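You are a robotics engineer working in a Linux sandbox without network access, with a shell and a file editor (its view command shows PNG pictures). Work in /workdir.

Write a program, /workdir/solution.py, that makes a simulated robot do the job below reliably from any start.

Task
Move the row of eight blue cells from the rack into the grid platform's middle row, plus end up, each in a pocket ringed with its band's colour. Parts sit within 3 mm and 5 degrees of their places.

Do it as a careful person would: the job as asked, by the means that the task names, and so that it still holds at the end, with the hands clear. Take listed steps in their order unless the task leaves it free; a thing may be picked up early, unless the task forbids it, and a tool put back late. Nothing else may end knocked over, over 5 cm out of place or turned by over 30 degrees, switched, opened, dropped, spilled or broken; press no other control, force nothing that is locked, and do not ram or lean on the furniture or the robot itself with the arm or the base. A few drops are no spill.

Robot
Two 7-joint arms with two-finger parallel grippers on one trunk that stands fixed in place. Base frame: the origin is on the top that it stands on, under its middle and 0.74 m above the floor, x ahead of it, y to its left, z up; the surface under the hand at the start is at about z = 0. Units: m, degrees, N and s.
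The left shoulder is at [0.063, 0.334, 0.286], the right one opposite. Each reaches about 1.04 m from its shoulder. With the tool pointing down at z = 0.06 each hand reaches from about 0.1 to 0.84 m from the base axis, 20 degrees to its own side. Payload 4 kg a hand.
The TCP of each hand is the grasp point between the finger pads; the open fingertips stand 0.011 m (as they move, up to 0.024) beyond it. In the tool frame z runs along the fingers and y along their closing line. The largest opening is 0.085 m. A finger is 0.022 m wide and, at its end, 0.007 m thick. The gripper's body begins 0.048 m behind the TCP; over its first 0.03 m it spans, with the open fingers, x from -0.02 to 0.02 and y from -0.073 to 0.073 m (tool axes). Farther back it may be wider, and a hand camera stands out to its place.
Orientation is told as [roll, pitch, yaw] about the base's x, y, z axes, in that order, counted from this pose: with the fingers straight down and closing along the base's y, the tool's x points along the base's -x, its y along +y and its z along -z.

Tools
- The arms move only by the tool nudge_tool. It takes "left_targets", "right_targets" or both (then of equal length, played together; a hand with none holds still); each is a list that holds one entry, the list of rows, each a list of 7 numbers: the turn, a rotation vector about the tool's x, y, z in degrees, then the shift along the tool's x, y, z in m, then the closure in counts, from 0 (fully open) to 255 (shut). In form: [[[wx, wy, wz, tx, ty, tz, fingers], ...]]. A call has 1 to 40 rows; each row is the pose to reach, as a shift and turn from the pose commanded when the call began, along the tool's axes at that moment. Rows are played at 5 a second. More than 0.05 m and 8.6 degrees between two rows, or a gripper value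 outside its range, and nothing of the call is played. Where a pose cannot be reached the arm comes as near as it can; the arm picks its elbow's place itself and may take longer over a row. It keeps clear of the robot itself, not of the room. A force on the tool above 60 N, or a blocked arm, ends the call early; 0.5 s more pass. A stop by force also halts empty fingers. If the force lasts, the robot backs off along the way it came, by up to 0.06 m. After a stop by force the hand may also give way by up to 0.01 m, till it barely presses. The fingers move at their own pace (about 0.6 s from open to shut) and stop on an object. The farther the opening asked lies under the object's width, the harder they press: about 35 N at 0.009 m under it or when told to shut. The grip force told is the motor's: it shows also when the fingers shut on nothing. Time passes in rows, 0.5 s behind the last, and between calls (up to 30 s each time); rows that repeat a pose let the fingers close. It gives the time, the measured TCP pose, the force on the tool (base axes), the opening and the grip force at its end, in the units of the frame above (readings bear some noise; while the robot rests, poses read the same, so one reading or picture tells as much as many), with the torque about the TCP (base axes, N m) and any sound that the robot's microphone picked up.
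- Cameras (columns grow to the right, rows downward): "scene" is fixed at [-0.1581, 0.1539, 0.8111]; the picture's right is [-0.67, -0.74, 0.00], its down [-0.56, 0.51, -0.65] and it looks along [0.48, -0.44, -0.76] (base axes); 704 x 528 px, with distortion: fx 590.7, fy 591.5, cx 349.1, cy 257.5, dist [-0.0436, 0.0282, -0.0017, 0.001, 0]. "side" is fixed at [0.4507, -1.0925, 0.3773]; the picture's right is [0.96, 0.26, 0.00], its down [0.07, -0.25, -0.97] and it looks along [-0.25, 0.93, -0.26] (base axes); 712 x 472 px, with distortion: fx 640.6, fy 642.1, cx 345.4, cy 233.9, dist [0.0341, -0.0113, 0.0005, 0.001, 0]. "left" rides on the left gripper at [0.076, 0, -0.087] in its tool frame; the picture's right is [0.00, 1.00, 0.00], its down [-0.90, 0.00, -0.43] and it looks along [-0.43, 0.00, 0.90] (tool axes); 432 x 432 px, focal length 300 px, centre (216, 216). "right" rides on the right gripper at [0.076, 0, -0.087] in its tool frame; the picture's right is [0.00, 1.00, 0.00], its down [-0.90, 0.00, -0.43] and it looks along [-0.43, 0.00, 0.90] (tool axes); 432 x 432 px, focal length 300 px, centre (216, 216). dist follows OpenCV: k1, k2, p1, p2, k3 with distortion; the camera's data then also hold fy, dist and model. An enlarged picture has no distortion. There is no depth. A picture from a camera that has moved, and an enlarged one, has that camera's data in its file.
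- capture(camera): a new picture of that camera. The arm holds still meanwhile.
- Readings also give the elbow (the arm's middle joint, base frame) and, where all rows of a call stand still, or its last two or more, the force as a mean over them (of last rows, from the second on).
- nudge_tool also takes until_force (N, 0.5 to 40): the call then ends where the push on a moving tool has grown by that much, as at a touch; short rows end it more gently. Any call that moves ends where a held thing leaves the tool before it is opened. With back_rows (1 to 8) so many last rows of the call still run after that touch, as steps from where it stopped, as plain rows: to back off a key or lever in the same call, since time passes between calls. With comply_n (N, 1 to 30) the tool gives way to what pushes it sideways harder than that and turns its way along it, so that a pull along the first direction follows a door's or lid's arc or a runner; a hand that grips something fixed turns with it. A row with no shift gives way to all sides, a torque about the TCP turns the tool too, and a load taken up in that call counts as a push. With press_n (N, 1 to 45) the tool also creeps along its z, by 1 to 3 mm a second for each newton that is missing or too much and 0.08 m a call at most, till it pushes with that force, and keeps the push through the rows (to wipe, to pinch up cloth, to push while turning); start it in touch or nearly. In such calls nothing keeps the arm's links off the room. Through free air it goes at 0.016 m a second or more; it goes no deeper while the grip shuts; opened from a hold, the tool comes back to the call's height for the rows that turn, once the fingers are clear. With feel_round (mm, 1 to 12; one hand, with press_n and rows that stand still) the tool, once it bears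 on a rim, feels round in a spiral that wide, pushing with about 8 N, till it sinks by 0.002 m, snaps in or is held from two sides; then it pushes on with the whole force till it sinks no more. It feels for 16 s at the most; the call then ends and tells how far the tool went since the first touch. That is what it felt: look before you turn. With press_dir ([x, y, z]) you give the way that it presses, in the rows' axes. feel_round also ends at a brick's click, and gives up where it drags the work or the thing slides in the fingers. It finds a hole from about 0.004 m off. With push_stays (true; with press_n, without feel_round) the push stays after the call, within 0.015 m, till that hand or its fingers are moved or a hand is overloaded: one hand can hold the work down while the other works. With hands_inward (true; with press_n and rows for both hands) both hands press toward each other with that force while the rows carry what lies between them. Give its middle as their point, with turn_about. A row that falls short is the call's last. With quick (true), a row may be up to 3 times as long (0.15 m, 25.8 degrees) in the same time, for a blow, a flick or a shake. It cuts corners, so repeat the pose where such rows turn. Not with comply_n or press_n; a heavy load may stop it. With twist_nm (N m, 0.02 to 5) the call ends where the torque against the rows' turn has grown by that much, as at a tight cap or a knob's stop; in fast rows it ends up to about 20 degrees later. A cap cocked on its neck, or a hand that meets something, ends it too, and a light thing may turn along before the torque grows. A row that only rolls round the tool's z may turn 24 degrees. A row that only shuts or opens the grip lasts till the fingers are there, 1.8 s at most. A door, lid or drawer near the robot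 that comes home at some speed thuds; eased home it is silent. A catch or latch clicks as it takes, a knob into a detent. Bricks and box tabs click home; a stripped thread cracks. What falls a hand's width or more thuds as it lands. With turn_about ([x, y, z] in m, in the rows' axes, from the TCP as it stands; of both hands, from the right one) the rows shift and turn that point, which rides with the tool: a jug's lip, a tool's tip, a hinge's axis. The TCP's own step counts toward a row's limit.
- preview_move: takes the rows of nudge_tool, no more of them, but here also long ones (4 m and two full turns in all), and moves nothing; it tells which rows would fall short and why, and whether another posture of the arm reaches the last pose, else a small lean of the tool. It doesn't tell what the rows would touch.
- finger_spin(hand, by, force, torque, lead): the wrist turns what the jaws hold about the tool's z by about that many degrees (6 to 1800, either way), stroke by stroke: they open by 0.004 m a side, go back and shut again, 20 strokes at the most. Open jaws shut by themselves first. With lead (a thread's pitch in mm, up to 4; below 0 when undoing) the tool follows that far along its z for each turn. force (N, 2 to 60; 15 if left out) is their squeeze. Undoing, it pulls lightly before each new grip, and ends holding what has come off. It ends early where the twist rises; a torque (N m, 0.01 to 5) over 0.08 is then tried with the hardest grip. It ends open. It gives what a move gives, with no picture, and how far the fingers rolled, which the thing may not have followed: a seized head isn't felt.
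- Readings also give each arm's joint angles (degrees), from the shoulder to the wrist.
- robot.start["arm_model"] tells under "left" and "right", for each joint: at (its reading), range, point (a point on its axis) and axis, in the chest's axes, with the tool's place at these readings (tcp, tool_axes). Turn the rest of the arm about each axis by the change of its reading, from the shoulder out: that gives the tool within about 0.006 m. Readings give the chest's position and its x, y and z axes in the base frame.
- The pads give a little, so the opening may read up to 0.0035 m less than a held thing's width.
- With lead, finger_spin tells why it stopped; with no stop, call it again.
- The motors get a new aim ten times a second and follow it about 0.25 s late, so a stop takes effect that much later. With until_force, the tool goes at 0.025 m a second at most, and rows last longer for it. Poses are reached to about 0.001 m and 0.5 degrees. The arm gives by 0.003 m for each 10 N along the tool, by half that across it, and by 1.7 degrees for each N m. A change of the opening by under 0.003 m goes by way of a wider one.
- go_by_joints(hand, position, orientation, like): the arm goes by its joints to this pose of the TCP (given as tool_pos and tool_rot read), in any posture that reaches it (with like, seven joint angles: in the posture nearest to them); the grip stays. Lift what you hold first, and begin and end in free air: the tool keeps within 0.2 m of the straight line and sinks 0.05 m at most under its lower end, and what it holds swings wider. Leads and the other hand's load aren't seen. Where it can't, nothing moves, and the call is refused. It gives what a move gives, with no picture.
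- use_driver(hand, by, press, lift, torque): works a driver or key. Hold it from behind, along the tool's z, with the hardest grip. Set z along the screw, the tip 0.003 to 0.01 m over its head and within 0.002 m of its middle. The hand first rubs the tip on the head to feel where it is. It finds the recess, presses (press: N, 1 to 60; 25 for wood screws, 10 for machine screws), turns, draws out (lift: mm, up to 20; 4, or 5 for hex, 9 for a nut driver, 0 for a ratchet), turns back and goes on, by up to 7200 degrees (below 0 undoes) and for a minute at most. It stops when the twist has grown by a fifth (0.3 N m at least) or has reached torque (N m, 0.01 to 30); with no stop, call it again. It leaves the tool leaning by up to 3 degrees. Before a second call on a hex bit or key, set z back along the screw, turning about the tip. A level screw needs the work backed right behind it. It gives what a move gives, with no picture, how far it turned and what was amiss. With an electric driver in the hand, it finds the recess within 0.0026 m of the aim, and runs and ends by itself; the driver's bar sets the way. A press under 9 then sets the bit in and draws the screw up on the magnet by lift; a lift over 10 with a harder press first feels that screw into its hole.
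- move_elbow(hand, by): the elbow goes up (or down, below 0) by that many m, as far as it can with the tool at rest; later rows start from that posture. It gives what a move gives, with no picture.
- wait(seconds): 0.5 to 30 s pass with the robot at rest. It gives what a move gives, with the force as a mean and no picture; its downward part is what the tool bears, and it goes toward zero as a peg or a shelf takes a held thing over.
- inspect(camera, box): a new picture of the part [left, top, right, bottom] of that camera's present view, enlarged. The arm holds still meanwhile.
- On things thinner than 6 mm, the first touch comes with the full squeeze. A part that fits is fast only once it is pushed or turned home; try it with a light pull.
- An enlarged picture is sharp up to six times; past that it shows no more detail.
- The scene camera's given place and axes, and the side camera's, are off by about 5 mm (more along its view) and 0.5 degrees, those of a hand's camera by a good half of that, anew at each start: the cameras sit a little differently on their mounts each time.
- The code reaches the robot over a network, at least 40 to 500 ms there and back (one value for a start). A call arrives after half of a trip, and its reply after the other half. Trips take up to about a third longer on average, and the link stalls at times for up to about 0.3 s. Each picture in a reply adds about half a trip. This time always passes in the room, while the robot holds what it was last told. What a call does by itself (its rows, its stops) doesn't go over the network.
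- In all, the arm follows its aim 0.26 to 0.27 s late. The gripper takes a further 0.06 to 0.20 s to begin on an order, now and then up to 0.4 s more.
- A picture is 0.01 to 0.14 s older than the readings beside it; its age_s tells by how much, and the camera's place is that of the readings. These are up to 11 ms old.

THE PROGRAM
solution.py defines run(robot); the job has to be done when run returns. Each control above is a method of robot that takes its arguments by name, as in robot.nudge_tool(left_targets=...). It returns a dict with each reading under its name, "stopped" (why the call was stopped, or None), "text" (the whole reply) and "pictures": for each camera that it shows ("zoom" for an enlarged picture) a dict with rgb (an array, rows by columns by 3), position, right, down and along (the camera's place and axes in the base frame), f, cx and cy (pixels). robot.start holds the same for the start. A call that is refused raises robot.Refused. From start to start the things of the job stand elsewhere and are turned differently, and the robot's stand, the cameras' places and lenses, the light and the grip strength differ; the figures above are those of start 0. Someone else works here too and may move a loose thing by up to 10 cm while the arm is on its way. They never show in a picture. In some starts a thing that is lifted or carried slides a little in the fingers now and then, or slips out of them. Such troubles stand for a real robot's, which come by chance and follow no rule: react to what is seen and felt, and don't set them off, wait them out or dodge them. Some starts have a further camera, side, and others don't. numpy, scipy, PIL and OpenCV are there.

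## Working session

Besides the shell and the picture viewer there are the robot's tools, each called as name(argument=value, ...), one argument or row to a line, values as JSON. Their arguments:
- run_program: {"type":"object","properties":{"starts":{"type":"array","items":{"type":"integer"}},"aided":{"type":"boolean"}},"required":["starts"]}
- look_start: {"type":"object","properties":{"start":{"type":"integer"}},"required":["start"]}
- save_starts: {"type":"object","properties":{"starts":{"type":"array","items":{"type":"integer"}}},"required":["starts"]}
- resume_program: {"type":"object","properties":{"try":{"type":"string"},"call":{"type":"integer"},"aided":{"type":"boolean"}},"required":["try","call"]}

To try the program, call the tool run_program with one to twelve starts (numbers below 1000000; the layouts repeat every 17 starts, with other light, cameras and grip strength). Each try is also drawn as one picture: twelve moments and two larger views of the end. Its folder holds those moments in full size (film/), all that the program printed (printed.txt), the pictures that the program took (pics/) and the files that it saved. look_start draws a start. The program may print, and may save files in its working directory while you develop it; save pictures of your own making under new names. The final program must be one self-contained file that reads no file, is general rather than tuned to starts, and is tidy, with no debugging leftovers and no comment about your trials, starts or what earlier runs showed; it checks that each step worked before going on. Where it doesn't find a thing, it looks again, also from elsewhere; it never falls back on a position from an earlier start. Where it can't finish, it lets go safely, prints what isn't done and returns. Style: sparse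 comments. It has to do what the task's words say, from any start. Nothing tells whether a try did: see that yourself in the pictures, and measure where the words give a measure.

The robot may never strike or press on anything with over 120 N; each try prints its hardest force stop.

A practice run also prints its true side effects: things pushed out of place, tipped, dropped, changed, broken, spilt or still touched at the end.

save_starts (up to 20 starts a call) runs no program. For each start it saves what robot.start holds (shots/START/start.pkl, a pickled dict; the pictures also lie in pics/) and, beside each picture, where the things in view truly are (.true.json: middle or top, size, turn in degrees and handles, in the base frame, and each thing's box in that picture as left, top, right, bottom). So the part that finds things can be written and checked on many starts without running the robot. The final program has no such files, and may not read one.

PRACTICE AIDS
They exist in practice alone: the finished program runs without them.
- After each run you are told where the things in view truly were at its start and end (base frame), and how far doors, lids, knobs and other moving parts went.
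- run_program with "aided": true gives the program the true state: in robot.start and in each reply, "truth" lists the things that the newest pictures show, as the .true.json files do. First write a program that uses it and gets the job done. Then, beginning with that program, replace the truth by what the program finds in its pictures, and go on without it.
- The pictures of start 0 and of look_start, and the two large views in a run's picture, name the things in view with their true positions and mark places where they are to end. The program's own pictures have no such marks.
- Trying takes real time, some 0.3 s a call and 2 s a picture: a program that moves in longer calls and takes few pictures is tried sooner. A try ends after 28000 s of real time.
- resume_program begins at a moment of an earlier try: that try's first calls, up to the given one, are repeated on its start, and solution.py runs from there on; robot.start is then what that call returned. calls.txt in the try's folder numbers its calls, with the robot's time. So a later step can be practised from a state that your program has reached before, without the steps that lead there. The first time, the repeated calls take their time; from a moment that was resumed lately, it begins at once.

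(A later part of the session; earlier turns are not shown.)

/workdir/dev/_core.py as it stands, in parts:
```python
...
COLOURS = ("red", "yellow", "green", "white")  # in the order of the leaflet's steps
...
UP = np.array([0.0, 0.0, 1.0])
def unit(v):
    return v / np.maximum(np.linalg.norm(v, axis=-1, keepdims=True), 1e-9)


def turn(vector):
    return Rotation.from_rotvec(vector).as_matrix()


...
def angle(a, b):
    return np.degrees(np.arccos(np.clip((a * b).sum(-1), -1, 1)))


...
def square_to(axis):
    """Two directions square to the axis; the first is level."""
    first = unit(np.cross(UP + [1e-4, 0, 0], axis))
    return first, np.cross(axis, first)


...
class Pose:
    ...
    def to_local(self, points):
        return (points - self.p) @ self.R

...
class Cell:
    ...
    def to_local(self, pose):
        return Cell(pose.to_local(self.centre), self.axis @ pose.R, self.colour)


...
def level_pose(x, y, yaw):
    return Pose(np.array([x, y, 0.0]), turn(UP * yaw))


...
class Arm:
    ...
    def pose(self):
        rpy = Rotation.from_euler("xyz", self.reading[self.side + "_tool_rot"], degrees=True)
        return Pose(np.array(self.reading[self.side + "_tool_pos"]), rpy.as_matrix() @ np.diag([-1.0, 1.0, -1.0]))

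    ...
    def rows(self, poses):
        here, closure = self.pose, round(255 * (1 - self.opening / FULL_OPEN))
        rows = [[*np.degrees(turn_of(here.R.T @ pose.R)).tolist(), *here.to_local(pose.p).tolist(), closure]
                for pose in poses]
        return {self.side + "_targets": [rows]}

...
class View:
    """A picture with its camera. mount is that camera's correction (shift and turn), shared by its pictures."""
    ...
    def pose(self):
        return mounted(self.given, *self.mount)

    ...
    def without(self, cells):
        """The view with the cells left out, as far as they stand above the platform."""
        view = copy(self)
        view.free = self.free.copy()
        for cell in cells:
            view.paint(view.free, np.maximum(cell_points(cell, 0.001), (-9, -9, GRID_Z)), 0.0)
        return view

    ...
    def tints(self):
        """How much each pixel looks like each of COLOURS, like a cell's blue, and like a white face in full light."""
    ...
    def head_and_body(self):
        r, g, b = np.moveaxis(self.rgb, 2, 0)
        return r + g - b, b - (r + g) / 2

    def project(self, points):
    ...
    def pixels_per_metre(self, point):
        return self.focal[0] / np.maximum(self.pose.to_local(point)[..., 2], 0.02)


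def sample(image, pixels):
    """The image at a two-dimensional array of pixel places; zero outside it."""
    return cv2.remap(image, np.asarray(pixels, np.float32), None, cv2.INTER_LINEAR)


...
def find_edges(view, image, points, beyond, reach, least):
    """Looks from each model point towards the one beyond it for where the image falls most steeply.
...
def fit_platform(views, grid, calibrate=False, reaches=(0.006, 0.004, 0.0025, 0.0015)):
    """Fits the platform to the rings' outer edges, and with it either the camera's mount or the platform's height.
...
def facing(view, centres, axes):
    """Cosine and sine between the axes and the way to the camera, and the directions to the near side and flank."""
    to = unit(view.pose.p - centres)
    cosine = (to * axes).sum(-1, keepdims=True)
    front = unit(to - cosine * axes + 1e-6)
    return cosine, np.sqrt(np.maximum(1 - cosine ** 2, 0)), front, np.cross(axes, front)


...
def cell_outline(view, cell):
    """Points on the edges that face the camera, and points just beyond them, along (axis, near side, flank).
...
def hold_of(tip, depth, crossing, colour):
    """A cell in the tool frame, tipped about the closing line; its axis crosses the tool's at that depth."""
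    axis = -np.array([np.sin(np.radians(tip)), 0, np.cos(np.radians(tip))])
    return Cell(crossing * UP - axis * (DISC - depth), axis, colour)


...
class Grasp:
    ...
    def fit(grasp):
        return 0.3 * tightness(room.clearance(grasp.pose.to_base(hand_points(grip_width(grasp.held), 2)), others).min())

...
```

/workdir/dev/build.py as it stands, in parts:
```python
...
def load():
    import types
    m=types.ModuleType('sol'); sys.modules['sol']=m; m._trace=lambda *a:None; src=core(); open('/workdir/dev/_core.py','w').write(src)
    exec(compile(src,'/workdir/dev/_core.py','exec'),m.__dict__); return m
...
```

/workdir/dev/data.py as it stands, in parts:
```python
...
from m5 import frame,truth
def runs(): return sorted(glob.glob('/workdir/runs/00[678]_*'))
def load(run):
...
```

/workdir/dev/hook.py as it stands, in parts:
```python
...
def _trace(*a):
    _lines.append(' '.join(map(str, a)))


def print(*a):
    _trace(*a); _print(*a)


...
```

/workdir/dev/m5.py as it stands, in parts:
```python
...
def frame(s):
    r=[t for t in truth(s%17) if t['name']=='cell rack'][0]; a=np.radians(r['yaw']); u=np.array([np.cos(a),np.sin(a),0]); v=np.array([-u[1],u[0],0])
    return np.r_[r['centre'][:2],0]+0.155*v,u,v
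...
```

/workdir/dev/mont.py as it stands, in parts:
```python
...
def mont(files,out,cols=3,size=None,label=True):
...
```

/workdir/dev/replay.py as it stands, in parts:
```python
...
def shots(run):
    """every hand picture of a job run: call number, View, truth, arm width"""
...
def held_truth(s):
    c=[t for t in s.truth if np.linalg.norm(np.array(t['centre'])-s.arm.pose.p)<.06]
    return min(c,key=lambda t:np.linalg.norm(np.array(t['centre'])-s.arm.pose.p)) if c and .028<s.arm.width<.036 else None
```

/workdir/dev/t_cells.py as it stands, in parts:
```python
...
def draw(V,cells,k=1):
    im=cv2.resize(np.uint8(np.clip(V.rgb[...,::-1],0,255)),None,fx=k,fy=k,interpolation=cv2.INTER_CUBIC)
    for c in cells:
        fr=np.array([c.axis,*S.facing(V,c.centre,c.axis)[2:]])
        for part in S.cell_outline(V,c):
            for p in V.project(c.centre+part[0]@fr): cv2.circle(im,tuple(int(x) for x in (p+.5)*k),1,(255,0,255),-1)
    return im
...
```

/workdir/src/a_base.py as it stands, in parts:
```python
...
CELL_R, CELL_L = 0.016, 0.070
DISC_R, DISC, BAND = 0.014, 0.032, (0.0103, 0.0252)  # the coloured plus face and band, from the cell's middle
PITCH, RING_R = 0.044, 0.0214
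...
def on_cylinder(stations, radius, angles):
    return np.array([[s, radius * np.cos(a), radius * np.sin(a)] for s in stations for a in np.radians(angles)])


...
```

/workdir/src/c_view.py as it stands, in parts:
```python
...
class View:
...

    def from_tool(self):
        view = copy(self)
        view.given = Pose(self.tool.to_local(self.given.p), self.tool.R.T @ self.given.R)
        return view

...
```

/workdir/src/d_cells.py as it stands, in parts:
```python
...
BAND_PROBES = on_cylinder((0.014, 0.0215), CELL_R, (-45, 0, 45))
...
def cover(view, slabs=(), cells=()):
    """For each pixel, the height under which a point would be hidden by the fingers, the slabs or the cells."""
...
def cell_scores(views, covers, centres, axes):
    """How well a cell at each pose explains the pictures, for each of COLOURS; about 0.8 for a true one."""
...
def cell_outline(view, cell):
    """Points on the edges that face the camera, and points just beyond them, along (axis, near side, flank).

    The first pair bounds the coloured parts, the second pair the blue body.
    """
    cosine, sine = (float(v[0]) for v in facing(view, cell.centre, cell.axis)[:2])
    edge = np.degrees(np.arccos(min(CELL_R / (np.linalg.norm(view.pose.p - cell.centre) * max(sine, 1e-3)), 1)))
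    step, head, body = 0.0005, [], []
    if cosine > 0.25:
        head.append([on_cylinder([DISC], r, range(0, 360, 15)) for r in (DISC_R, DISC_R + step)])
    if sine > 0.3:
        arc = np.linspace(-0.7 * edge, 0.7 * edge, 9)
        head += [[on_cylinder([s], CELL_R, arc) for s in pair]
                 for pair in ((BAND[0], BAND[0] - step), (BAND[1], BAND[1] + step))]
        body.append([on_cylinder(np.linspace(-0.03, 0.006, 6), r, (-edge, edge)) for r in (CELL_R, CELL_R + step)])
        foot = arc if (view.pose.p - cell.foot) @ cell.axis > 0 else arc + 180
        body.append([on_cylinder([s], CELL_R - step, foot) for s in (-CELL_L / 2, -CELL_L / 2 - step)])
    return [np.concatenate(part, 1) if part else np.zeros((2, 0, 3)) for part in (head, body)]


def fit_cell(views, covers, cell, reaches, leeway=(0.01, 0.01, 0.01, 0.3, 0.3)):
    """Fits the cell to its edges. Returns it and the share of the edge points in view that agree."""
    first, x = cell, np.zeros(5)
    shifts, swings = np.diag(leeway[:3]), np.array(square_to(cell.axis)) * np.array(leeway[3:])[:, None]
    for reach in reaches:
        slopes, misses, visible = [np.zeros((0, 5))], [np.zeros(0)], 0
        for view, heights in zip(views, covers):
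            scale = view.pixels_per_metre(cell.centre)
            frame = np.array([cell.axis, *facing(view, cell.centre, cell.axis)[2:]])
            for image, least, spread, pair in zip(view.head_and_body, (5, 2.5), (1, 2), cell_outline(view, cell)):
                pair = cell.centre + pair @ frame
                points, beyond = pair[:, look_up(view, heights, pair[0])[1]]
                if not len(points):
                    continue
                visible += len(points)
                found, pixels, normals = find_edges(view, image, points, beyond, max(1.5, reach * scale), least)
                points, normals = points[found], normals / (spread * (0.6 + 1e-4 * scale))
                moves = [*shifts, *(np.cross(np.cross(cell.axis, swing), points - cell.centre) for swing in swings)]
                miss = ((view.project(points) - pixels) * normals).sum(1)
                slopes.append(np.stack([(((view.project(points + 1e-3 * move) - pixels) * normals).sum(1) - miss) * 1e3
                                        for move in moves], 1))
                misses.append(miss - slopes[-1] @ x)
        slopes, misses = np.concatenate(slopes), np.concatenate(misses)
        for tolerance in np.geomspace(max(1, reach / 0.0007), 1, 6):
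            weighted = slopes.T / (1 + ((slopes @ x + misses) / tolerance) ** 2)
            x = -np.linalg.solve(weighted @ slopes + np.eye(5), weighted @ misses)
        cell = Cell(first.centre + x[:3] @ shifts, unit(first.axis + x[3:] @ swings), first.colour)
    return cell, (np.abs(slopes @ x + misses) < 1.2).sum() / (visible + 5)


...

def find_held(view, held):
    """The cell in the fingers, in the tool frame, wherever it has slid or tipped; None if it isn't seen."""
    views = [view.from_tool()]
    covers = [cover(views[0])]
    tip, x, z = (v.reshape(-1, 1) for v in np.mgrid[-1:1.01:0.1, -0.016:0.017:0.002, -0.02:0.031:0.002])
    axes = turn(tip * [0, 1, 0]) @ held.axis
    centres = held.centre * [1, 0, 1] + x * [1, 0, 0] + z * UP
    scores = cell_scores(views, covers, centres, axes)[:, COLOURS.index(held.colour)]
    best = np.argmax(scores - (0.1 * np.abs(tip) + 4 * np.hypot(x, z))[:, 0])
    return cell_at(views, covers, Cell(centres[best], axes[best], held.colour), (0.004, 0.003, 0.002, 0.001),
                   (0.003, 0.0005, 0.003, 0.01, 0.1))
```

View /workdir/view/a.png

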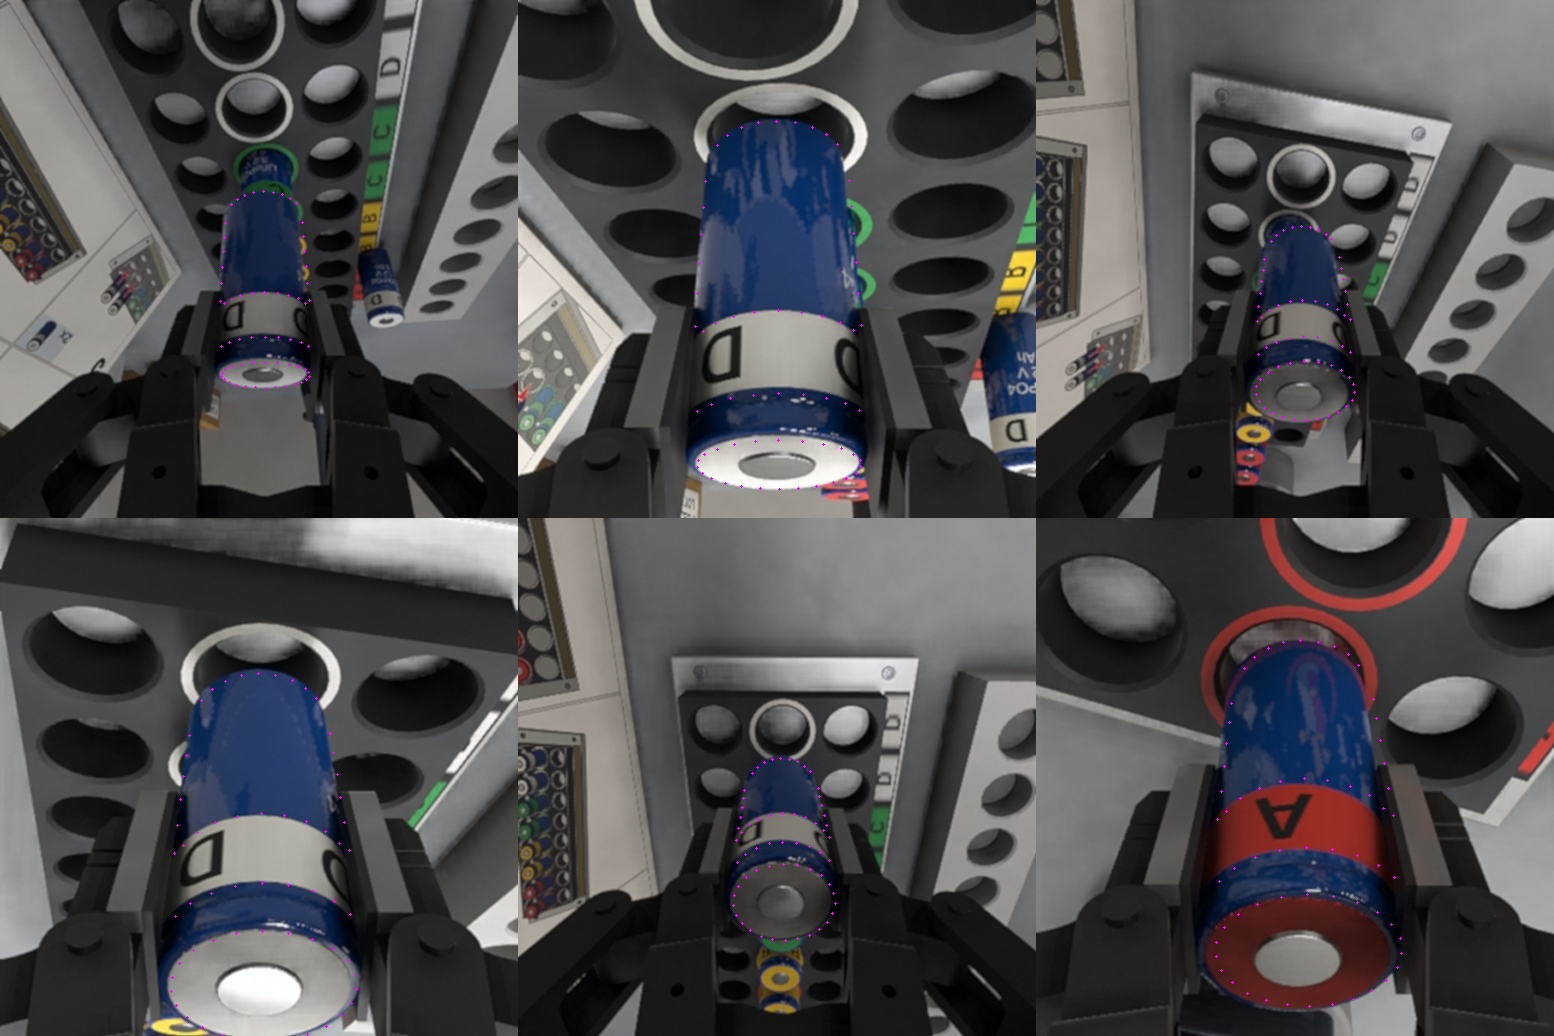

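```bash
cd /workdir && python3 - <<'EOF'
C='src/c_view.py'; s=open(C).read()
s=s.replace('''    def from_tool(self):
        view = copy(self)
        view.given = Pose(self.tool.to_local(self.given.p), self.tool.R.T @ self.given.R)
''','''    def between_fingers(self):
        """The view in the tool frame, for what is held, which the fingers don't hide."""
        view = copy(self)
        view.given = Pose(self.tool.to_local(self.given.p), self.tool.R.T @ self.given.R)
        view.free = np.ones_like(self.free)
''')
open(C,'w').write(s)
D='src/d_cells.py'; s=open(D).read()
s=s[:s.index("def find_held(")]+'''def find_held(view, held):
    """The cell in the fingers, in the tool frame, wherever it has slid or tipped; None if it isn't seen."""
    views = [view.between_fingers()]
    covers = [cover(views[0])]
    z, tip, x = (v.reshape(-1, 1) for v in np.mgrid[-0.016:0.029:0.004, -1.2:1.21:0.06, -0.03:0.031:0.002])
    axes, centres = turn(tip * [0, 1, 0]) @ held.axis, held.centre + x * [1, 0, 0] + z * UP
    scores = cell_scores(views, covers, centres, axes)[:, COLOURS.index(held.colour)].reshape(12, -1)
    best = scores.argmax(1) + np.arange(12) * scores.shape[1]
    fits = [fit_cell(views, covers, guess, (0.004, 0.003, 0.002, 0.001), (0.005, 0.002, 0.005, 0.01, 0.15))
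            for guess in [held] + [Cell(centres[k], axes[k], held.colour) for k in best]]
    cell, agreement = max(fits, key=lambda fit: fit[1] - 2 * np.linalg.norm(fit[0].foot - held.foot))
    _trace("      held", np.round(cell.centre * 1e3, 1), "tip %.1f" % np.degrees(np.arctan2(-cell.axis[0], -cell.axis[2])), "moved", np.round((cell.centre - held.centre) * 1e3, 1), "%.2f" % agreement)
    cell.agreement = agreement
    return cell if agreement > 0.5 else None
'''
open(D,'w').write(s)
EOF
cd dev && cat > t_held.py <<'EOF'
from replay import *
rng=np.random.default_rng(0); rows=[]
for run in sys.argv[1:]:
  for n,s in shots('/workdir/runs/'+run).items():
    t=held_truth(s)
    if not t or t['centre'][2]>.2: continue
    V=view(s); tool=s.arm.pose; c=tool.to_local(np.array(t['centre'])); col=t['name'].split('-')[0]
    up=tool.R.T@S.UP; tip0=np.degrees(np.arctan2(-up[0],-up[2]))
    res=[]
    for slid in (0,1):
        h=S.hold_of(tip0+slid*rng.uniform(-25,25),.017,.005,col); h.centre=c*[1,0,1]-slid*np.array([rng.uniform(-.006,.006),0,rng.uniform(0,.015)])
        t0=time.time(); f=S.find_held(V,h); dt=time.time()-t0
        res.append(f)
    if res[0] is None or res[1] is None: print(run,n,col,'NONE',[r is None for r in res]); continue
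    f=res[0]; tilt=S.angle(tool.R@f.axis,S.UP); e=(f.centre-c)*1e3; d=np.linalg.norm(res[1].foot-f.foot)*1e3
    rows.append((s.zoom,S.COLOURS.index(col),*e,tilt-t['tilt'],f.agreement,d,tip0,np.degrees(np.arctan2(-f.axis[0],-f.axis[2]))-tip0 if t['tilt']==0 else np.nan))
    if np.abs(e).max()>2.2 or d>.7 or abs(tilt-t['tilt'])>2 or f.agreement<.65: print(run,n,col,'zoom' if s.zoom else '',e,'tilt %.1f/%d ag %.2f d %.1f'%(tilt,t['tilt'],f.agreement,d))
R=np.array(rows); np.set_printoptions(precision=2)
print('%.2fs'%dt,'cols: ex ey ez tilt ag d tip dtip')
for z in (0,1):
    for c in range(4):
        m=R[(R[:,0]==z)&(R[:,1]==c),2:]
        if len(m): print(z,S.COLOURS[c][0],len(m),np.nanmean(m,0),np.nanstd(m,0))
EOF
python3 t_held.py 009_start2 009_start15 2>&1 | grep -v Warn
```

```text
  if len(m): print(z,S.COLOURS[c][0],len(m),np.nanmean(m,0),np.nanstd(m,0))
  var = nanvar(a, axis=axis, dtype=dtype, out=out, ddof=ddof,
009_start2 40 red zoom [-2.2 -1.2  0.9] tilt 0.9/1 ag 0.75 d 0.2
009_start2 61 red zoom [ 0.1 -1.2 -0.2] tilt 0.4/1 ag 0.65 d 2.5
009_start2 64 red zoom [-1.5 -2.   0.8] tilt 0.8/1 ag 0.63 d 0.1
009_start2 141 yellow  [-2.4 -1.2  5.9] tilt 8.6/2 ag 0.68 d 1.7
009_start2 145 yellow zoom [-3.2 -0.8  7.1] tilt 0.3/7 ag 0.64 d 0.8
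009_start2 148 yellow zoom [-2.8 -0.6  6. ] tilt 0.6/6 ag 0.59 d 0.0
009_start2 151 yellow zoom [-2.1 -1.2  5.3] tilt 0.1/6 ag 0.57 d 0.0
009_start2 172 green  [-3.8 -0.6  7.1] tilt 5.7/0 ag 0.62 d 0.1
009_start2 176 green zoom [-5.7 -1.1 11.7] tilt 3.4/7 ag 0.66 d 13.5
009_start2 179 green zoom [ 1.7 -2.3 -4.8] tilt 6.6/6 ag 0.51 d 10.6
009_start2 269 green  [-3.5 -0.6  3.2] tilt 2.3/0 ag 0.59 d 0.7
009_start2 273 green zoom [ 0.1 -0.5 -0.4] tilt 3.2/3 ag 0.57 d 0.2
009_start2 276 green zoom [-0.1 -1.4  0.4] tilt 0.7/1 ag 0.51 d 0.5
009_start2 279 green zoom [-0.7 -0.5  1.1] tilt 0.5/1 ag 0.57 d 20.6
009_start2 377 white  [-1.1 -1.9  0.4] tilt 0.5/0 ag 0.68 d 0.9
009_start2 381 white zoom [ 0.4 -0.6  0.2] tilt 17.3/17 ag 0.60 d 0.3
009_start15 37 red zoom [-0.7 -1.8  0.9] tilt 0.5/1 ag 0.53 d 0.2
009_start15 40 red zoom [-2.7 -2.   1.6] tilt 5.1/3 ag 0.63 d 0.1
009_start15 50 red zoom [-0.2 -1.6  0.9] tilt 4.0/4 ag 0.63 d 0.1
009_start15 158 yellow  [ 1.4 -2.3  0.4] tilt 0.5/0 ag 0.78 d 0.1
009_start15 162 yellow zoom [ 0.8 -1.6  1. ] tilt 2.0/2 ag 0.56 d 0.0
009_start15 165 yellow zoom [ 1.4 -2.3  1.4] tilt 2.8/3 ag 0.63 d 0.5
009_start15 168 yellow zoom [ 1.6 -2.   0.8] tilt 2.8/3 ag 0.63 d 0.1
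009_start15 174 yellow  [ 2.3 -1.6  0.9] tilt 2.7/3 ag 0.84 d 0.1
009_start15 178 yellow zoom [ 1.1 -2.4  1.2] tilt 1.9/1 ag 0.60 d 0.1
009_start15 181 yellow zoom [ 1.3 -2.6  1.1] tilt 2.2/2 ag 0.56 d 0.2
009_start15 198 green  [-4.4 -0.6  7.2] tilt 3.1/1 ag 0.51 d 0.0
009_start15 202 green zoom [-0.1 -1.1  0.3] tilt 3.2/3 ag 0.62 d 0.1
009_start15 205 green zoom [-0.2 -0.4  0.6] tilt 1.8/2 ag 0.54 d 0.0
009_start15 208 green zoom [ 0.2 -0.9  0.1] tilt 0.6/0 ag 0.55 d 0.3
009_start15 229 green  [-5.  -0.5  8.6] tilt 3.4/0 ag 0.57 d 0.2
009_start15 233 green zoom [-0.8 -0.6  1.1] tilt 3.2/3 ag 0.59 d 0.0
009_start15 236 green zoom [-0.7 -0.8  0.6] tilt 0.2/0 ag 0.60 d 0.1
009_start15 239 green zoom [-0.9 -1.5  0.4] tilt 0.2/0 ag 0.60 d 0.1
009_start15 260 white  [-4.2  0.8  8.9] tilt 6.8/1 ag 0.60 d 0.5
009_start15 264 white zoom [-3.9  0.6 10.9] tilt 0.2/9 ag 0.51 d 0.5
009_start15 267 white zoom [-0.6 -0.   0.8] tilt 0.6/1 ag 0.56 d 6.6
009_start15 270 white zoom [ 0.4 -0.   0.7] tilt 3.5/3 ag 0.62 d 0.1
009_start15 323 red  [2.6 0.5 1.6] tilt 1.0/0 ag 0.59 d 0.3
0.82s cols: ex ey ez tilt ag d tip dtip
0 r 6 [-0.27 -1.06  1.08  0.19  0.71  0.15 -3.77 -0.12] [ 1.38  0.84  0.33  0.48  0.07  0.16 25.22  0.25]
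0 y 5 [ 0.28 -1.45  1.56  1.44  0.77  0.4   7.26 -0.1 ] [ 1.59  0.62  2.18  2.59  0.05  0.66 15.03  0.18]
0 g 4 [-4.16 -0.56  6.51  3.37  0.57  0.25 17.48  2.25] [0.6  0.03 2.03 1.41 0.04 0.25 8.25 3.34]
0 w 7 [-0.89 -0.81  1.84  1.09  0.77  0.28 16.92 -0.23] [ 1.45  0.79  2.92  1.95  0.1   0.29 12.4   0.19]
1 r 15 [-1.29 -1.37  0.95  0.06  0.67  0.33  7.6  -1.3 ] [0.71 0.52 0.51 0.74 0.05 0.6  4.41 0.  ]
1 y 14 [-0.73 -1.37  1.92 -1.14  0.66  0.18  9.04 -1.57] [ 1.58  0.8   2.27  2.66  0.08  0.25 18.96  0.16]
1 g 11 [-0.65 -1.02  1.02 -0.23  0.58  4.19 17.92 -0.17] [1.72 0.55 3.72 1.11 0.04 6.92 9.41 0.07]
1 w 12 [-0.29 -0.28  1.08 -0.73  0.66  0.72 25.06   nan] [ 1.17  0.43  2.98  2.44  0.07  1.78 13.13   nan]
```

```bash
cd /workdir/dev && python3 - <<'EOF'
from replay import *
ims=[]
for run,n,tip in (('009_start2',145,None),('009_start2',176,None),('009_start15',202,None),('009_start15',40,None)):
    s=shots('/workdir/runs/'+run)[n]; V=view(s); t=held_truth(s); c=s.arm.pose.to_local(np.array(t['centre']))
    up=s.arm.pose.R.T@S.UP; h=S.hold_of(np.degrees(np.arctan2(-up[0],-up[2])),.017,.005,t['name'].split('-')[0]); h.centre=c*[1,0,1]
    W=V.between_fingers()
    best=None
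    for dt in (-t['tilt'],t['tilt']):
        g=S.Cell(h.centre,S.turn([0,np.radians(dt),0])@h.axis,h.colour)
        f,ag=S.fit_cell([W],[S.cover(W)],g,(.003,.002,.001),(.0005,.002,.0005,.01,.01))
        if best is None or ag>best[1]: best=f,ag
    f,ag=best; print(n,f.centre*1e3,c*1e3,ag)
    im=draw(W,[f],2)
    fr=np.array([f.axis,*S.facing(W,f.centre,f.axis)[2:]])
    for image,least,pair in zip(W.head_and_body,(5,2.5),S.cell_outline(W,f)):
        pair=f.centre+pair@fr; fo,px,no=S.find_edges(W,image,pair[0],pair[1],.0015*W.pixels_per_metre(f.centre),least)
        for p in px: cv2.circle(im,tuple(int(x) for x in (p+.5)*2),1,(0,255,255),-1)
    ims.append(im[:,232:632])
mont(ims,'/workdir/view/a.png',4)
EOF
```

```text
145 [ 9.6 -1.1 22.2] [ 9.6 -0.2 21.9] 0.4411764705882353
176 [10.5 -1.2 16.1] [10.6  0.2 16.4] 0.47058823529411764
202 [ 4.4 -0.6 18.1] [ 4.5  0.4 17.8] 0.5846153846153846
40 [ 3.7 -1.8 20.2] [ 3.9  0.3 20. ] 0.5692307692307692
```

View /workdir/view/a.png

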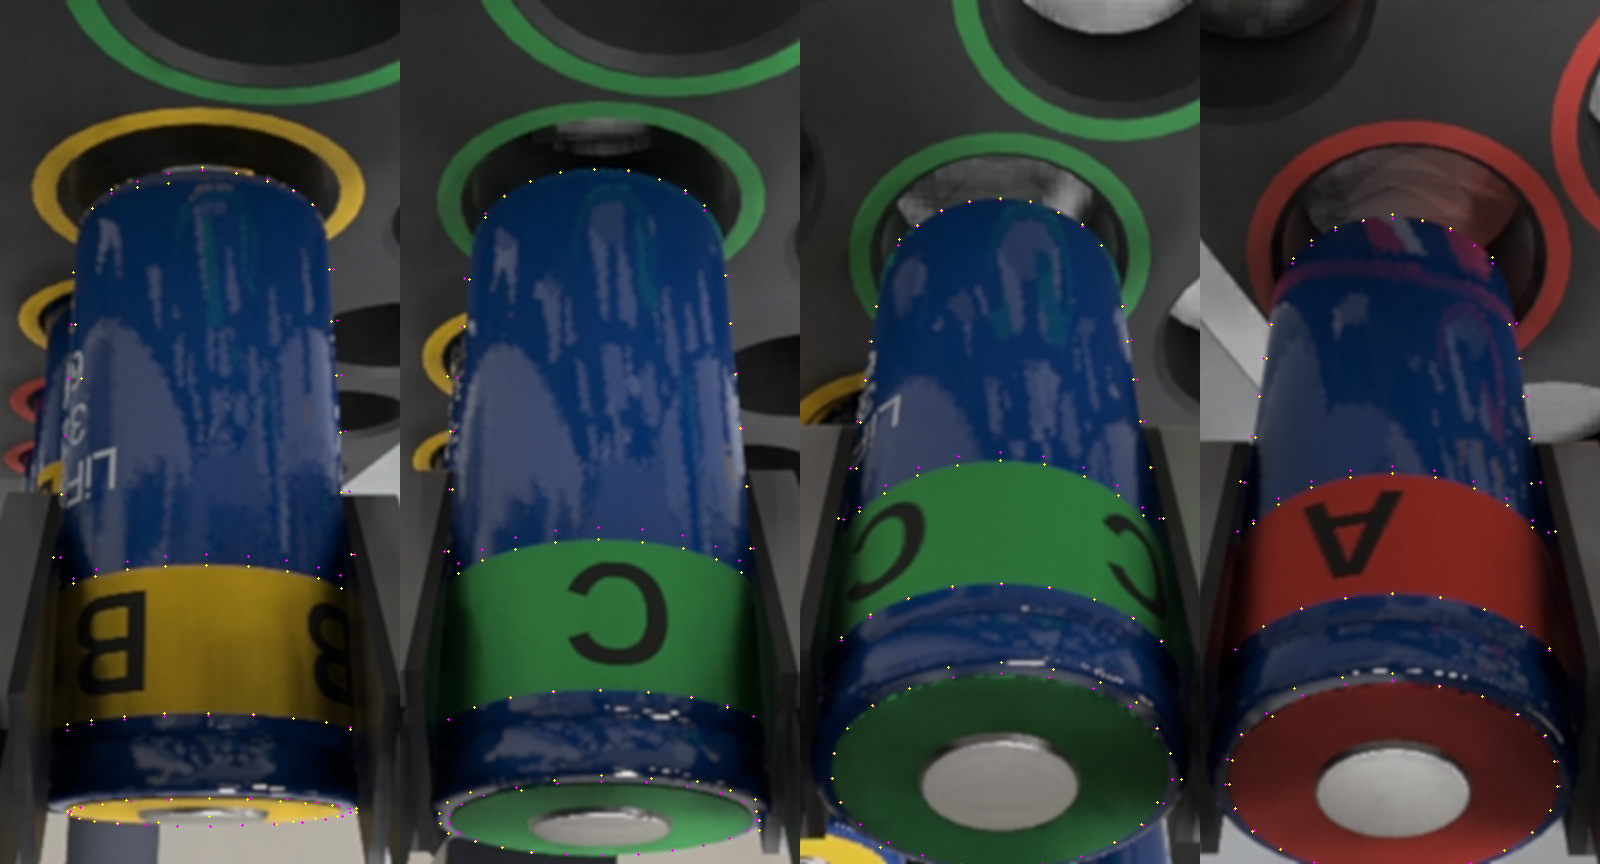

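```bash
cd /workdir/dev && cat > t_dims2.py <<'EOF'
from replay import *
from scipy.optimize import least_squares
np.set_printoptions(precision=2)
data=[]
for run in sys.argv[1:]:
  sh=shots('/workdir/runs/'+run)
  # better mount from far and near views
  s=int(run.split('start')[-1]); o,u,v=frame(s); g=S.level_pose(*o[:2],np.arctan2(u[1],u[0])); keys=list(sh)
  far=[view(sh[k]) for k in keys[:4]]; m=far[0].mount; m0=m.copy()
  close=[]
  for k in keys[4:]:
      x=sh[k]
      if not x.zoom and x.arm.pose.p[2]<.2 and np.linalg.norm(g.to_local(x.arm.pose.p)[1])<.05 and x.arm.side==sh[keys[0]].arm.side:
          close.append(view(x).without([S.Cell(np.array(t['centre']),S.UP,'') for t in x.truth]))
  for sel in (close[:0],close[:1],close[:2],close[:4],close):
      m[:]=m0; gg,n=S.fit_platform(far+sel,g,True); print(run,len(sel),n,(gg.p-o)*1e3,m*1e3)
  for n,x in sh.items():
    t=held_truth(x)
    if not t or t['centre'][2]>.2: continue
    W=view(x).between_fingers(); tool=x.arm.pose; c=tool.to_local(np.array(t['centre'])+(gg.p-o)); up=tool.R.T@S.UP
    h=S.hold_of(np.degrees(np.arctan2(-up[0],-up[2])),.017,.005,''); best=None
    for dt in (-t['tilt'],t['tilt']):
        gs=S.Cell(c,S.turn([0,np.radians(dt),0])@h.axis,''); f,ag=S.fit_cell([W],[S.cover(W)],gs,(.003,.002),(.0003,.001,.0003,.005,.005))
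        if best is None or ag>best[2]: best=gs,f,ag
    data.append((W,*best[:2],x.zoom))
pickle.dump([(W.rgb,W.given.p,W.given.R,W.mount.copy(),W.focal,W.centre,g.centre,g.axis,f.centre,f.axis,z) for W,g,f,z in data],open('/tmp/held.pkl','wb'))
print(len(data),'mean fit-truth',np.mean([(f.centre-g.centre)*1e3 for _,g,f,_ in data],0))
def outline(W,c,D):
    b0,b1,dz,dr,fz,fr,br=D; fr_=np.array([c.axis,*S.facing(W,c.centre,c.axis)[2:]]); cos,sin=(float(v[0]) for v in S.facing(W,c.centre,c.axis)[:2])
    e=np.degrees(np.arccos(.016/(np.linalg.norm(W.pose.p-c.centre)*sin))); arc=np.linspace(-.7*e,.7*e,9); st=.0005; oc=S.on_cylinder
    P=[(0,[oc([dz],r,range(0,360,15)) for r in(dr,dr+st)]),(0,[oc([s],.016,arc) for s in(b0,b0-st)]),(0,[oc([s],.016,arc) for s in(b1,b1+st)]),
       (1,[oc(np.linspace(-.03,.006,6),r,(-e,e)) for r in(br,br+st)]),(1,[oc([s],fr,arc) for s in(fz,fz-st)])]
    return [(i,c.centre+np.array(p)@fr_) for i,p in P]
for zoom in (True,False):
  D=np.array([.0113,.0252,.032,.014,-.035,.0155,.016]); sub=[d for d in data if d[3]==zoom]; X=np.array([np.r_[f.centre-g.centre,0,0] for _,g,f,_ in sub])
  cell=lambda g,x:S.Cell(g.centre+x[:3],S.unit(g.axis+x[3:]@np.array(S.square_to(g.axis))),'')
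  for it,reach in enumerate((.002,.0015,.001,.001)):
    A=[];B=[];res=[[] for _ in range(5)]
    for j,((W,g,f,_),x) in enumerate(zip(sub,X)):
        sc=W.pixels_per_metre(g.centre); E=[S.find_edges(W,W.head_and_body[i],p[0],p[1],reach*sc,(5,2.5)[i]) for i,p in outline(W,cell(g,x),D)]
        def r(x,D): return [((W.project(p[0][fo])-px)*no).sum(1)/sc/1.5e-4 for (i,p),(fo,px,no) in zip(outline(W,cell(g,x),D),E)]
        for k,q in enumerate(r(x,D)): res[k]+=list(q*.15)
        r0=np.concatenate(r(x,D)); J=np.zeros((len(r0)+5,7+5*len(sub)))
        for k in range(7): J[:-5,k]=(np.concatenate(r(x,D+1e-6*np.eye(7)[k]))-r0)/1e-6
        for k in range(5): J[:-5,7+5*j+k]=(np.concatenate(r(x+1e-6*np.eye(5)[k],D))-r0)/1e-6
        w=1/np.sqrt(1+(r0/(3 if it==0 else 1.5))**2)*.5; J[:-5]*=w[:,None]; sg=np.array([.0004,.001,.0004,.01,.007]); J[-5:,7+5*j:12+5*j]=np.diag(1/sg)
        A.append(J); B.append(np.r_[r0*w,x/sg])
    d=-np.linalg.lstsq(np.vstack(A),np.concatenate(B),rcond=None)[0]; D=D+d[:7]; X=X+d[7:].reshape(-1,5)
  print('zoom',zoom,'D',D*1e3,'X mean',X.mean(0)*1e3,'sd',X.std(0)*1e3,'MAD',[round(1.48*np.median(np.abs(q)),2) for q in res],[len(q) for q in res])
EOF
python3 t_dims2.py 009_start2 009_start15
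```

```text
009_start2 0 552 [-1.07  0.65  0.  ] [-2.38  0.02 -0.41 -3.58  2.34 -2.04]
009_start2 1 619 [-1.16  0.89  0.  ] [-0.81 -0.56 -0.93 -5.03 -1.25 -3.69]
009_start2 2 679 [-1.23  0.91  0.  ] [-0.6  -0.02 -0.94 -3.64 -1.78 -4.03]
009_start2 4 824 [-1.19  0.97  0.  ] [-0.81 -0.18 -1.14 -4.15 -1.26 -3.71]
009_start2 20 1607 [-1.04  1.47  0.  ] [-1.82 -0.47 -1.95 -4.78  0.8  -2.11]
009_start15 0 598 [-1.8  -1.46  0.  ] [-2.05 -2.6   6.15 -5.66 -0.8  -1.39]
009_start15 1 690 [-1.94 -1.41  0.  ] [-0.44 -1.91  5.9  -4.12 -4.57 -2.73]
009_start15 2 789 [-1.95 -1.37  0.  ] [-0.41 -1.66  5.78 -3.52 -4.61 -2.69]
009_start15 4 939 [-1.71 -1.05  0.  ] [-0.25 -1.89  5.44 -3.53 -4.82 -2.59]
009_start15 16 1809 [-1.73 -0.76  0.  ] [-0.78 -1.93  5.09 -3.39 -3.54 -2.82]
74 mean fit-truth [ 0.22  0.39 -0.05]
zoom True D [ 10.57  24.89  32.15  14.07 -35.86  16.    16.03] X mean [-0.02  0.4   0.01 -0.26 -0.57] sd [0.51 0.55 0.25 3.29 7.45] MAD [np.float64(0.19), np.float64(0.22), np.float64(0.14), np.float64(0.24), np.float64(0.56)] [1122, 454, 448, 466, 422]
zoom False D [ 10.08  24.47  31.81  14.22 -37.43  15.16  15.98] X mean [ 0.12  0.45  0.11  1.98 -0.77] sd [0.59 0.37 0.25 3.72 6.05] MAD [np.float64(0.19), np.float64(0.19), np.float64(0.15), np.float64(0.27), np.float64(0.37)] [439, 197, 188, 188, 170]
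```

```bash
cd /workdir && python3 - <<'EOF'
def sub(f,a,b):
    s=open(f).read(); assert a in s,(f,a); open(f,'w').write(s.replace(a,b))
sub('src/a_base.py',"DISC_R, DISC, BAND = 0.014, 0.032, (0.0103, 0.0252)","DISC_R, DISC, BAND = 0.0141, 0.032, (0.0104, 0.0248)")
sub('src/d_cells.py',"if cosine > 0.25:","if cosine > 0.1:")
sub('src/d_cells.py',"arc = np.linspace(-0.7 * edge, 0.7 * edge, 9)","arc = np.linspace(-0.7 * edge, 0.7 * edge, 7)")
sub('src/d_cells.py',"np.linspace(-0.03, 0.006, 6)","np.linspace(-0.032, 0.006, 10)")
sub('src/d_cells.py',"on_cylinder([s], CELL_R - step, foot) for s in (-CELL_L / 2, -CELL_L / 2 - step)","on_cylinder([s], CELL_R, foot) for s in (-CELL_L / 2 - step, -CELL_L / 2 - 2 * step)")
sub('src/d_cells.py',"(5, 2.5), (1, 2)","(5, 2.5), (1, 1.4)")
EOF
cd dev && cat > t_held.py <<'EOF'
from replay import *
np.set_printoptions(precision=2)
def load_held():
    for rgb,p,R,m,f,c,gc,ga,fc,fa,z in pickle.load(open('/tmp/held.pkl','rb')):
        V=S.View.__new__(S.View); V.rgb,V.mount,V.given,V.focal,V.centre,V.dist,V.free,V.tool=rgb,m,S.Pose(p,R),f,c,np.zeros(5),np.ones(rgb.shape[:2],np.float32),S.Pose(np.zeros(3),np.eye(3))
        g=S.Cell(gc,ga,''); px=V.project(gc+np.array([[.018,0,.016]])@np.array([ga,*S.square_to(ga)])) 
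        pr=S.BAND_PROBES@np.array([ga,*S.facing(V,gc,ga)[2:]])+gc; g.colour=S.COLOURS[S.sample(V.tints[...,:4].copy(),V.project(pr)[None]).sum((0,1)).argmax()]
        yield V,g,z
tip=lambda c:np.degrees(np.arctan2(-c.axis[0],-c.axis[2]))
if __name__=='__main__':
  rng=np.random.default_rng(0); rows=[]
  for i,(V,g,z) in enumerate(load_held()):
    for slid in (0,1):
        h=S.Cell(g.centre+rng.normal(size=3)*[.0007,0,.0007]-slid*np.array([rng.uniform(-.006,.006),0,rng.uniform(0,.015)]),S.turn([0,rng.normal()*.015+slid*rng.uniform(-.4,.4),0])@g.axis,g.colour)
        f=S.find_held(V,h)
        if f is None: print(i,z,g.colour,'tip %.0f'%tip(g),'slid',slid,'NONE'); continue
        e=(f.foot-g.foot)*1e3; lat=e@np.cross([0,1,0],g.axis); rows.append((z,slid,tip(g)>24,lat,e[1],e@g.axis,tip(f)-tip(g),f.agreement))
        if abs(lat)>1.7 or abs(tip(f)-tip(g))>2.5: print(i,z,g.colour,'tip %.0f'%tip(g),'slid',slid,np.array(rows[-1][3:]))
  R=np.array(rows,float)
  for z in (0,1):
    for sl in (0,1):
      for b in (0,1):
        m=R[(R[:,:3]==(z,sl,b)).all(1),3:]; print('zoom',z,'slid',sl,'big',b,len(m),m.mean(0),m.std(0))
EOF
python3 t_held.py
```

```text
12 False yellow tip 39 slid 0 [-1.02  0.8  -1.81  5.49  0.57]
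12 False yellow tip 39 slid 1 [-1.89  0.79 -1.6   5.44  0.59]
13 True yellow tip 39 slid 0 [ 0.4   0.77 -1.17  3.22  0.56]
13 True yellow tip 39 slid 1 [ 0.43  0.76 -1.15  3.06  0.53]
14 True yellow tip 51 slid 0 [ 7.16  1.3   0.16 -9.38  0.57]
14 True yellow tip 51 slid 1 [ 7.35  1.31 -0.01 -8.98  0.59]
15 True yellow tip 51 slid 0 [ 7.11  0.68 -0.44 -8.73  0.6 ]
15 True yellow tip 51 slid 1 [ 7.28  0.69 -0.43 -8.76  0.6 ]
17 True green tip 30 slid 1 NONE
21 True green tip 19 slid 1 [-1.72  0.49  0.08  1.7   0.74]
23 False white tip 28 slid 0 [-1.95  0.5   0.31  0.21  0.8 ]
23 False white tip 28 slid 1 [-1.89  0.48  0.26  0.25  0.8 ]
24 True white tip 29 slid 0 [-2.18  1.44  0.49  0.3   0.69]
24 True white tip 29 slid 1 [-2.08  1.46  0.37  0.41  0.69]
27 False white tip 10 slid 1 NONE
32 True white tip 10 slid 0 [-2.17  1.2   0.56  0.3   0.77]
32 True white tip 10 slid 1 [-2.15  1.22  0.53  0.33  0.77]
34 False white tip 0 slid 1 NONE
35 False white tip 0 slid 1 NONE
36 True white tip -1 slid 0 [-2.07  0.96  0.36  0.91  0.8 ]
36 True white tip -1 slid 1 [-2.01  0.96  0.34  0.88  0.79]
52 True yellow tip 1 slid 0 [ 1.75 -0.11 -0.58 -2.23  0.59]
52 True yellow tip 1 slid 1 [ 1.95 -0.04 -0.63 -2.36  0.57]
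53 True yellow tip -4 slid 0 [-2.03  0.18  0.01  3.51  0.61]
53 True yellow tip -4 slid 1 [-2.01  0.21  0.02  3.48  0.61]
56 True yellow tip -3 slid 0 [-1.87 -0.32  0.01  2.65  0.6 ]
56 True yellow tip -3 slid 1 [-1.92 -0.31  0.04  2.67  0.6 ]
71 True red tip -3 slid 0 [-2.48  0.45  0.03  2.62  0.7 ]
71 True red tip -3 slid 1 [-2.49  0.47  0.06  2.62  0.67]
72 True red tip -2 slid 0 [-1.84  0.01  0.71  1.53  0.71]
72 True red tip -2 slid 1 [-1.85  0.01  0.75  1.52  0.71]
zoom 0 slid 0 big 0 18 [-0.41  0.46  0.12 -0.23  0.71] [0.71 0.51 0.44 0.48 0.08]
zoom 0 slid 0 big 1 4 [-0.56  0.67 -0.45  1.69  0.64] [0.99 0.26 0.91 2.37 0.09]
zoom 0 slid 1 big 0 15 [-0.28  0.43  0.19 -0.34  0.7 ] [0.68 0.52 0.58 0.57 0.08]
zoom 0 slid 1 big 1 4 [-0.5   0.72 -0.91  2.34  0.65] [1.47 0.21 0.78 1.9  0.09]
zoom 1 slid 0 big 0 41 [-0.86  0.41  0.17  0.76  0.69] [0.86 0.53 0.35 1.1  0.06]
zoom 1 slid 0 big 1 11 [ 0.71  0.7   0.01 -1.09  0.64] [3.14 0.55 0.55 3.93 0.07]
zoom 1 slid 1 big 0 41 [-0.87  0.42  0.19  0.75  0.69] [0.87 0.53 0.35 1.1  0.06]
zoom 1 slid 1 big 1 10 [ 0.76  0.71  0.11 -1.43  0.65] [3.37 0.59 0.55 3.88 0.08]
```

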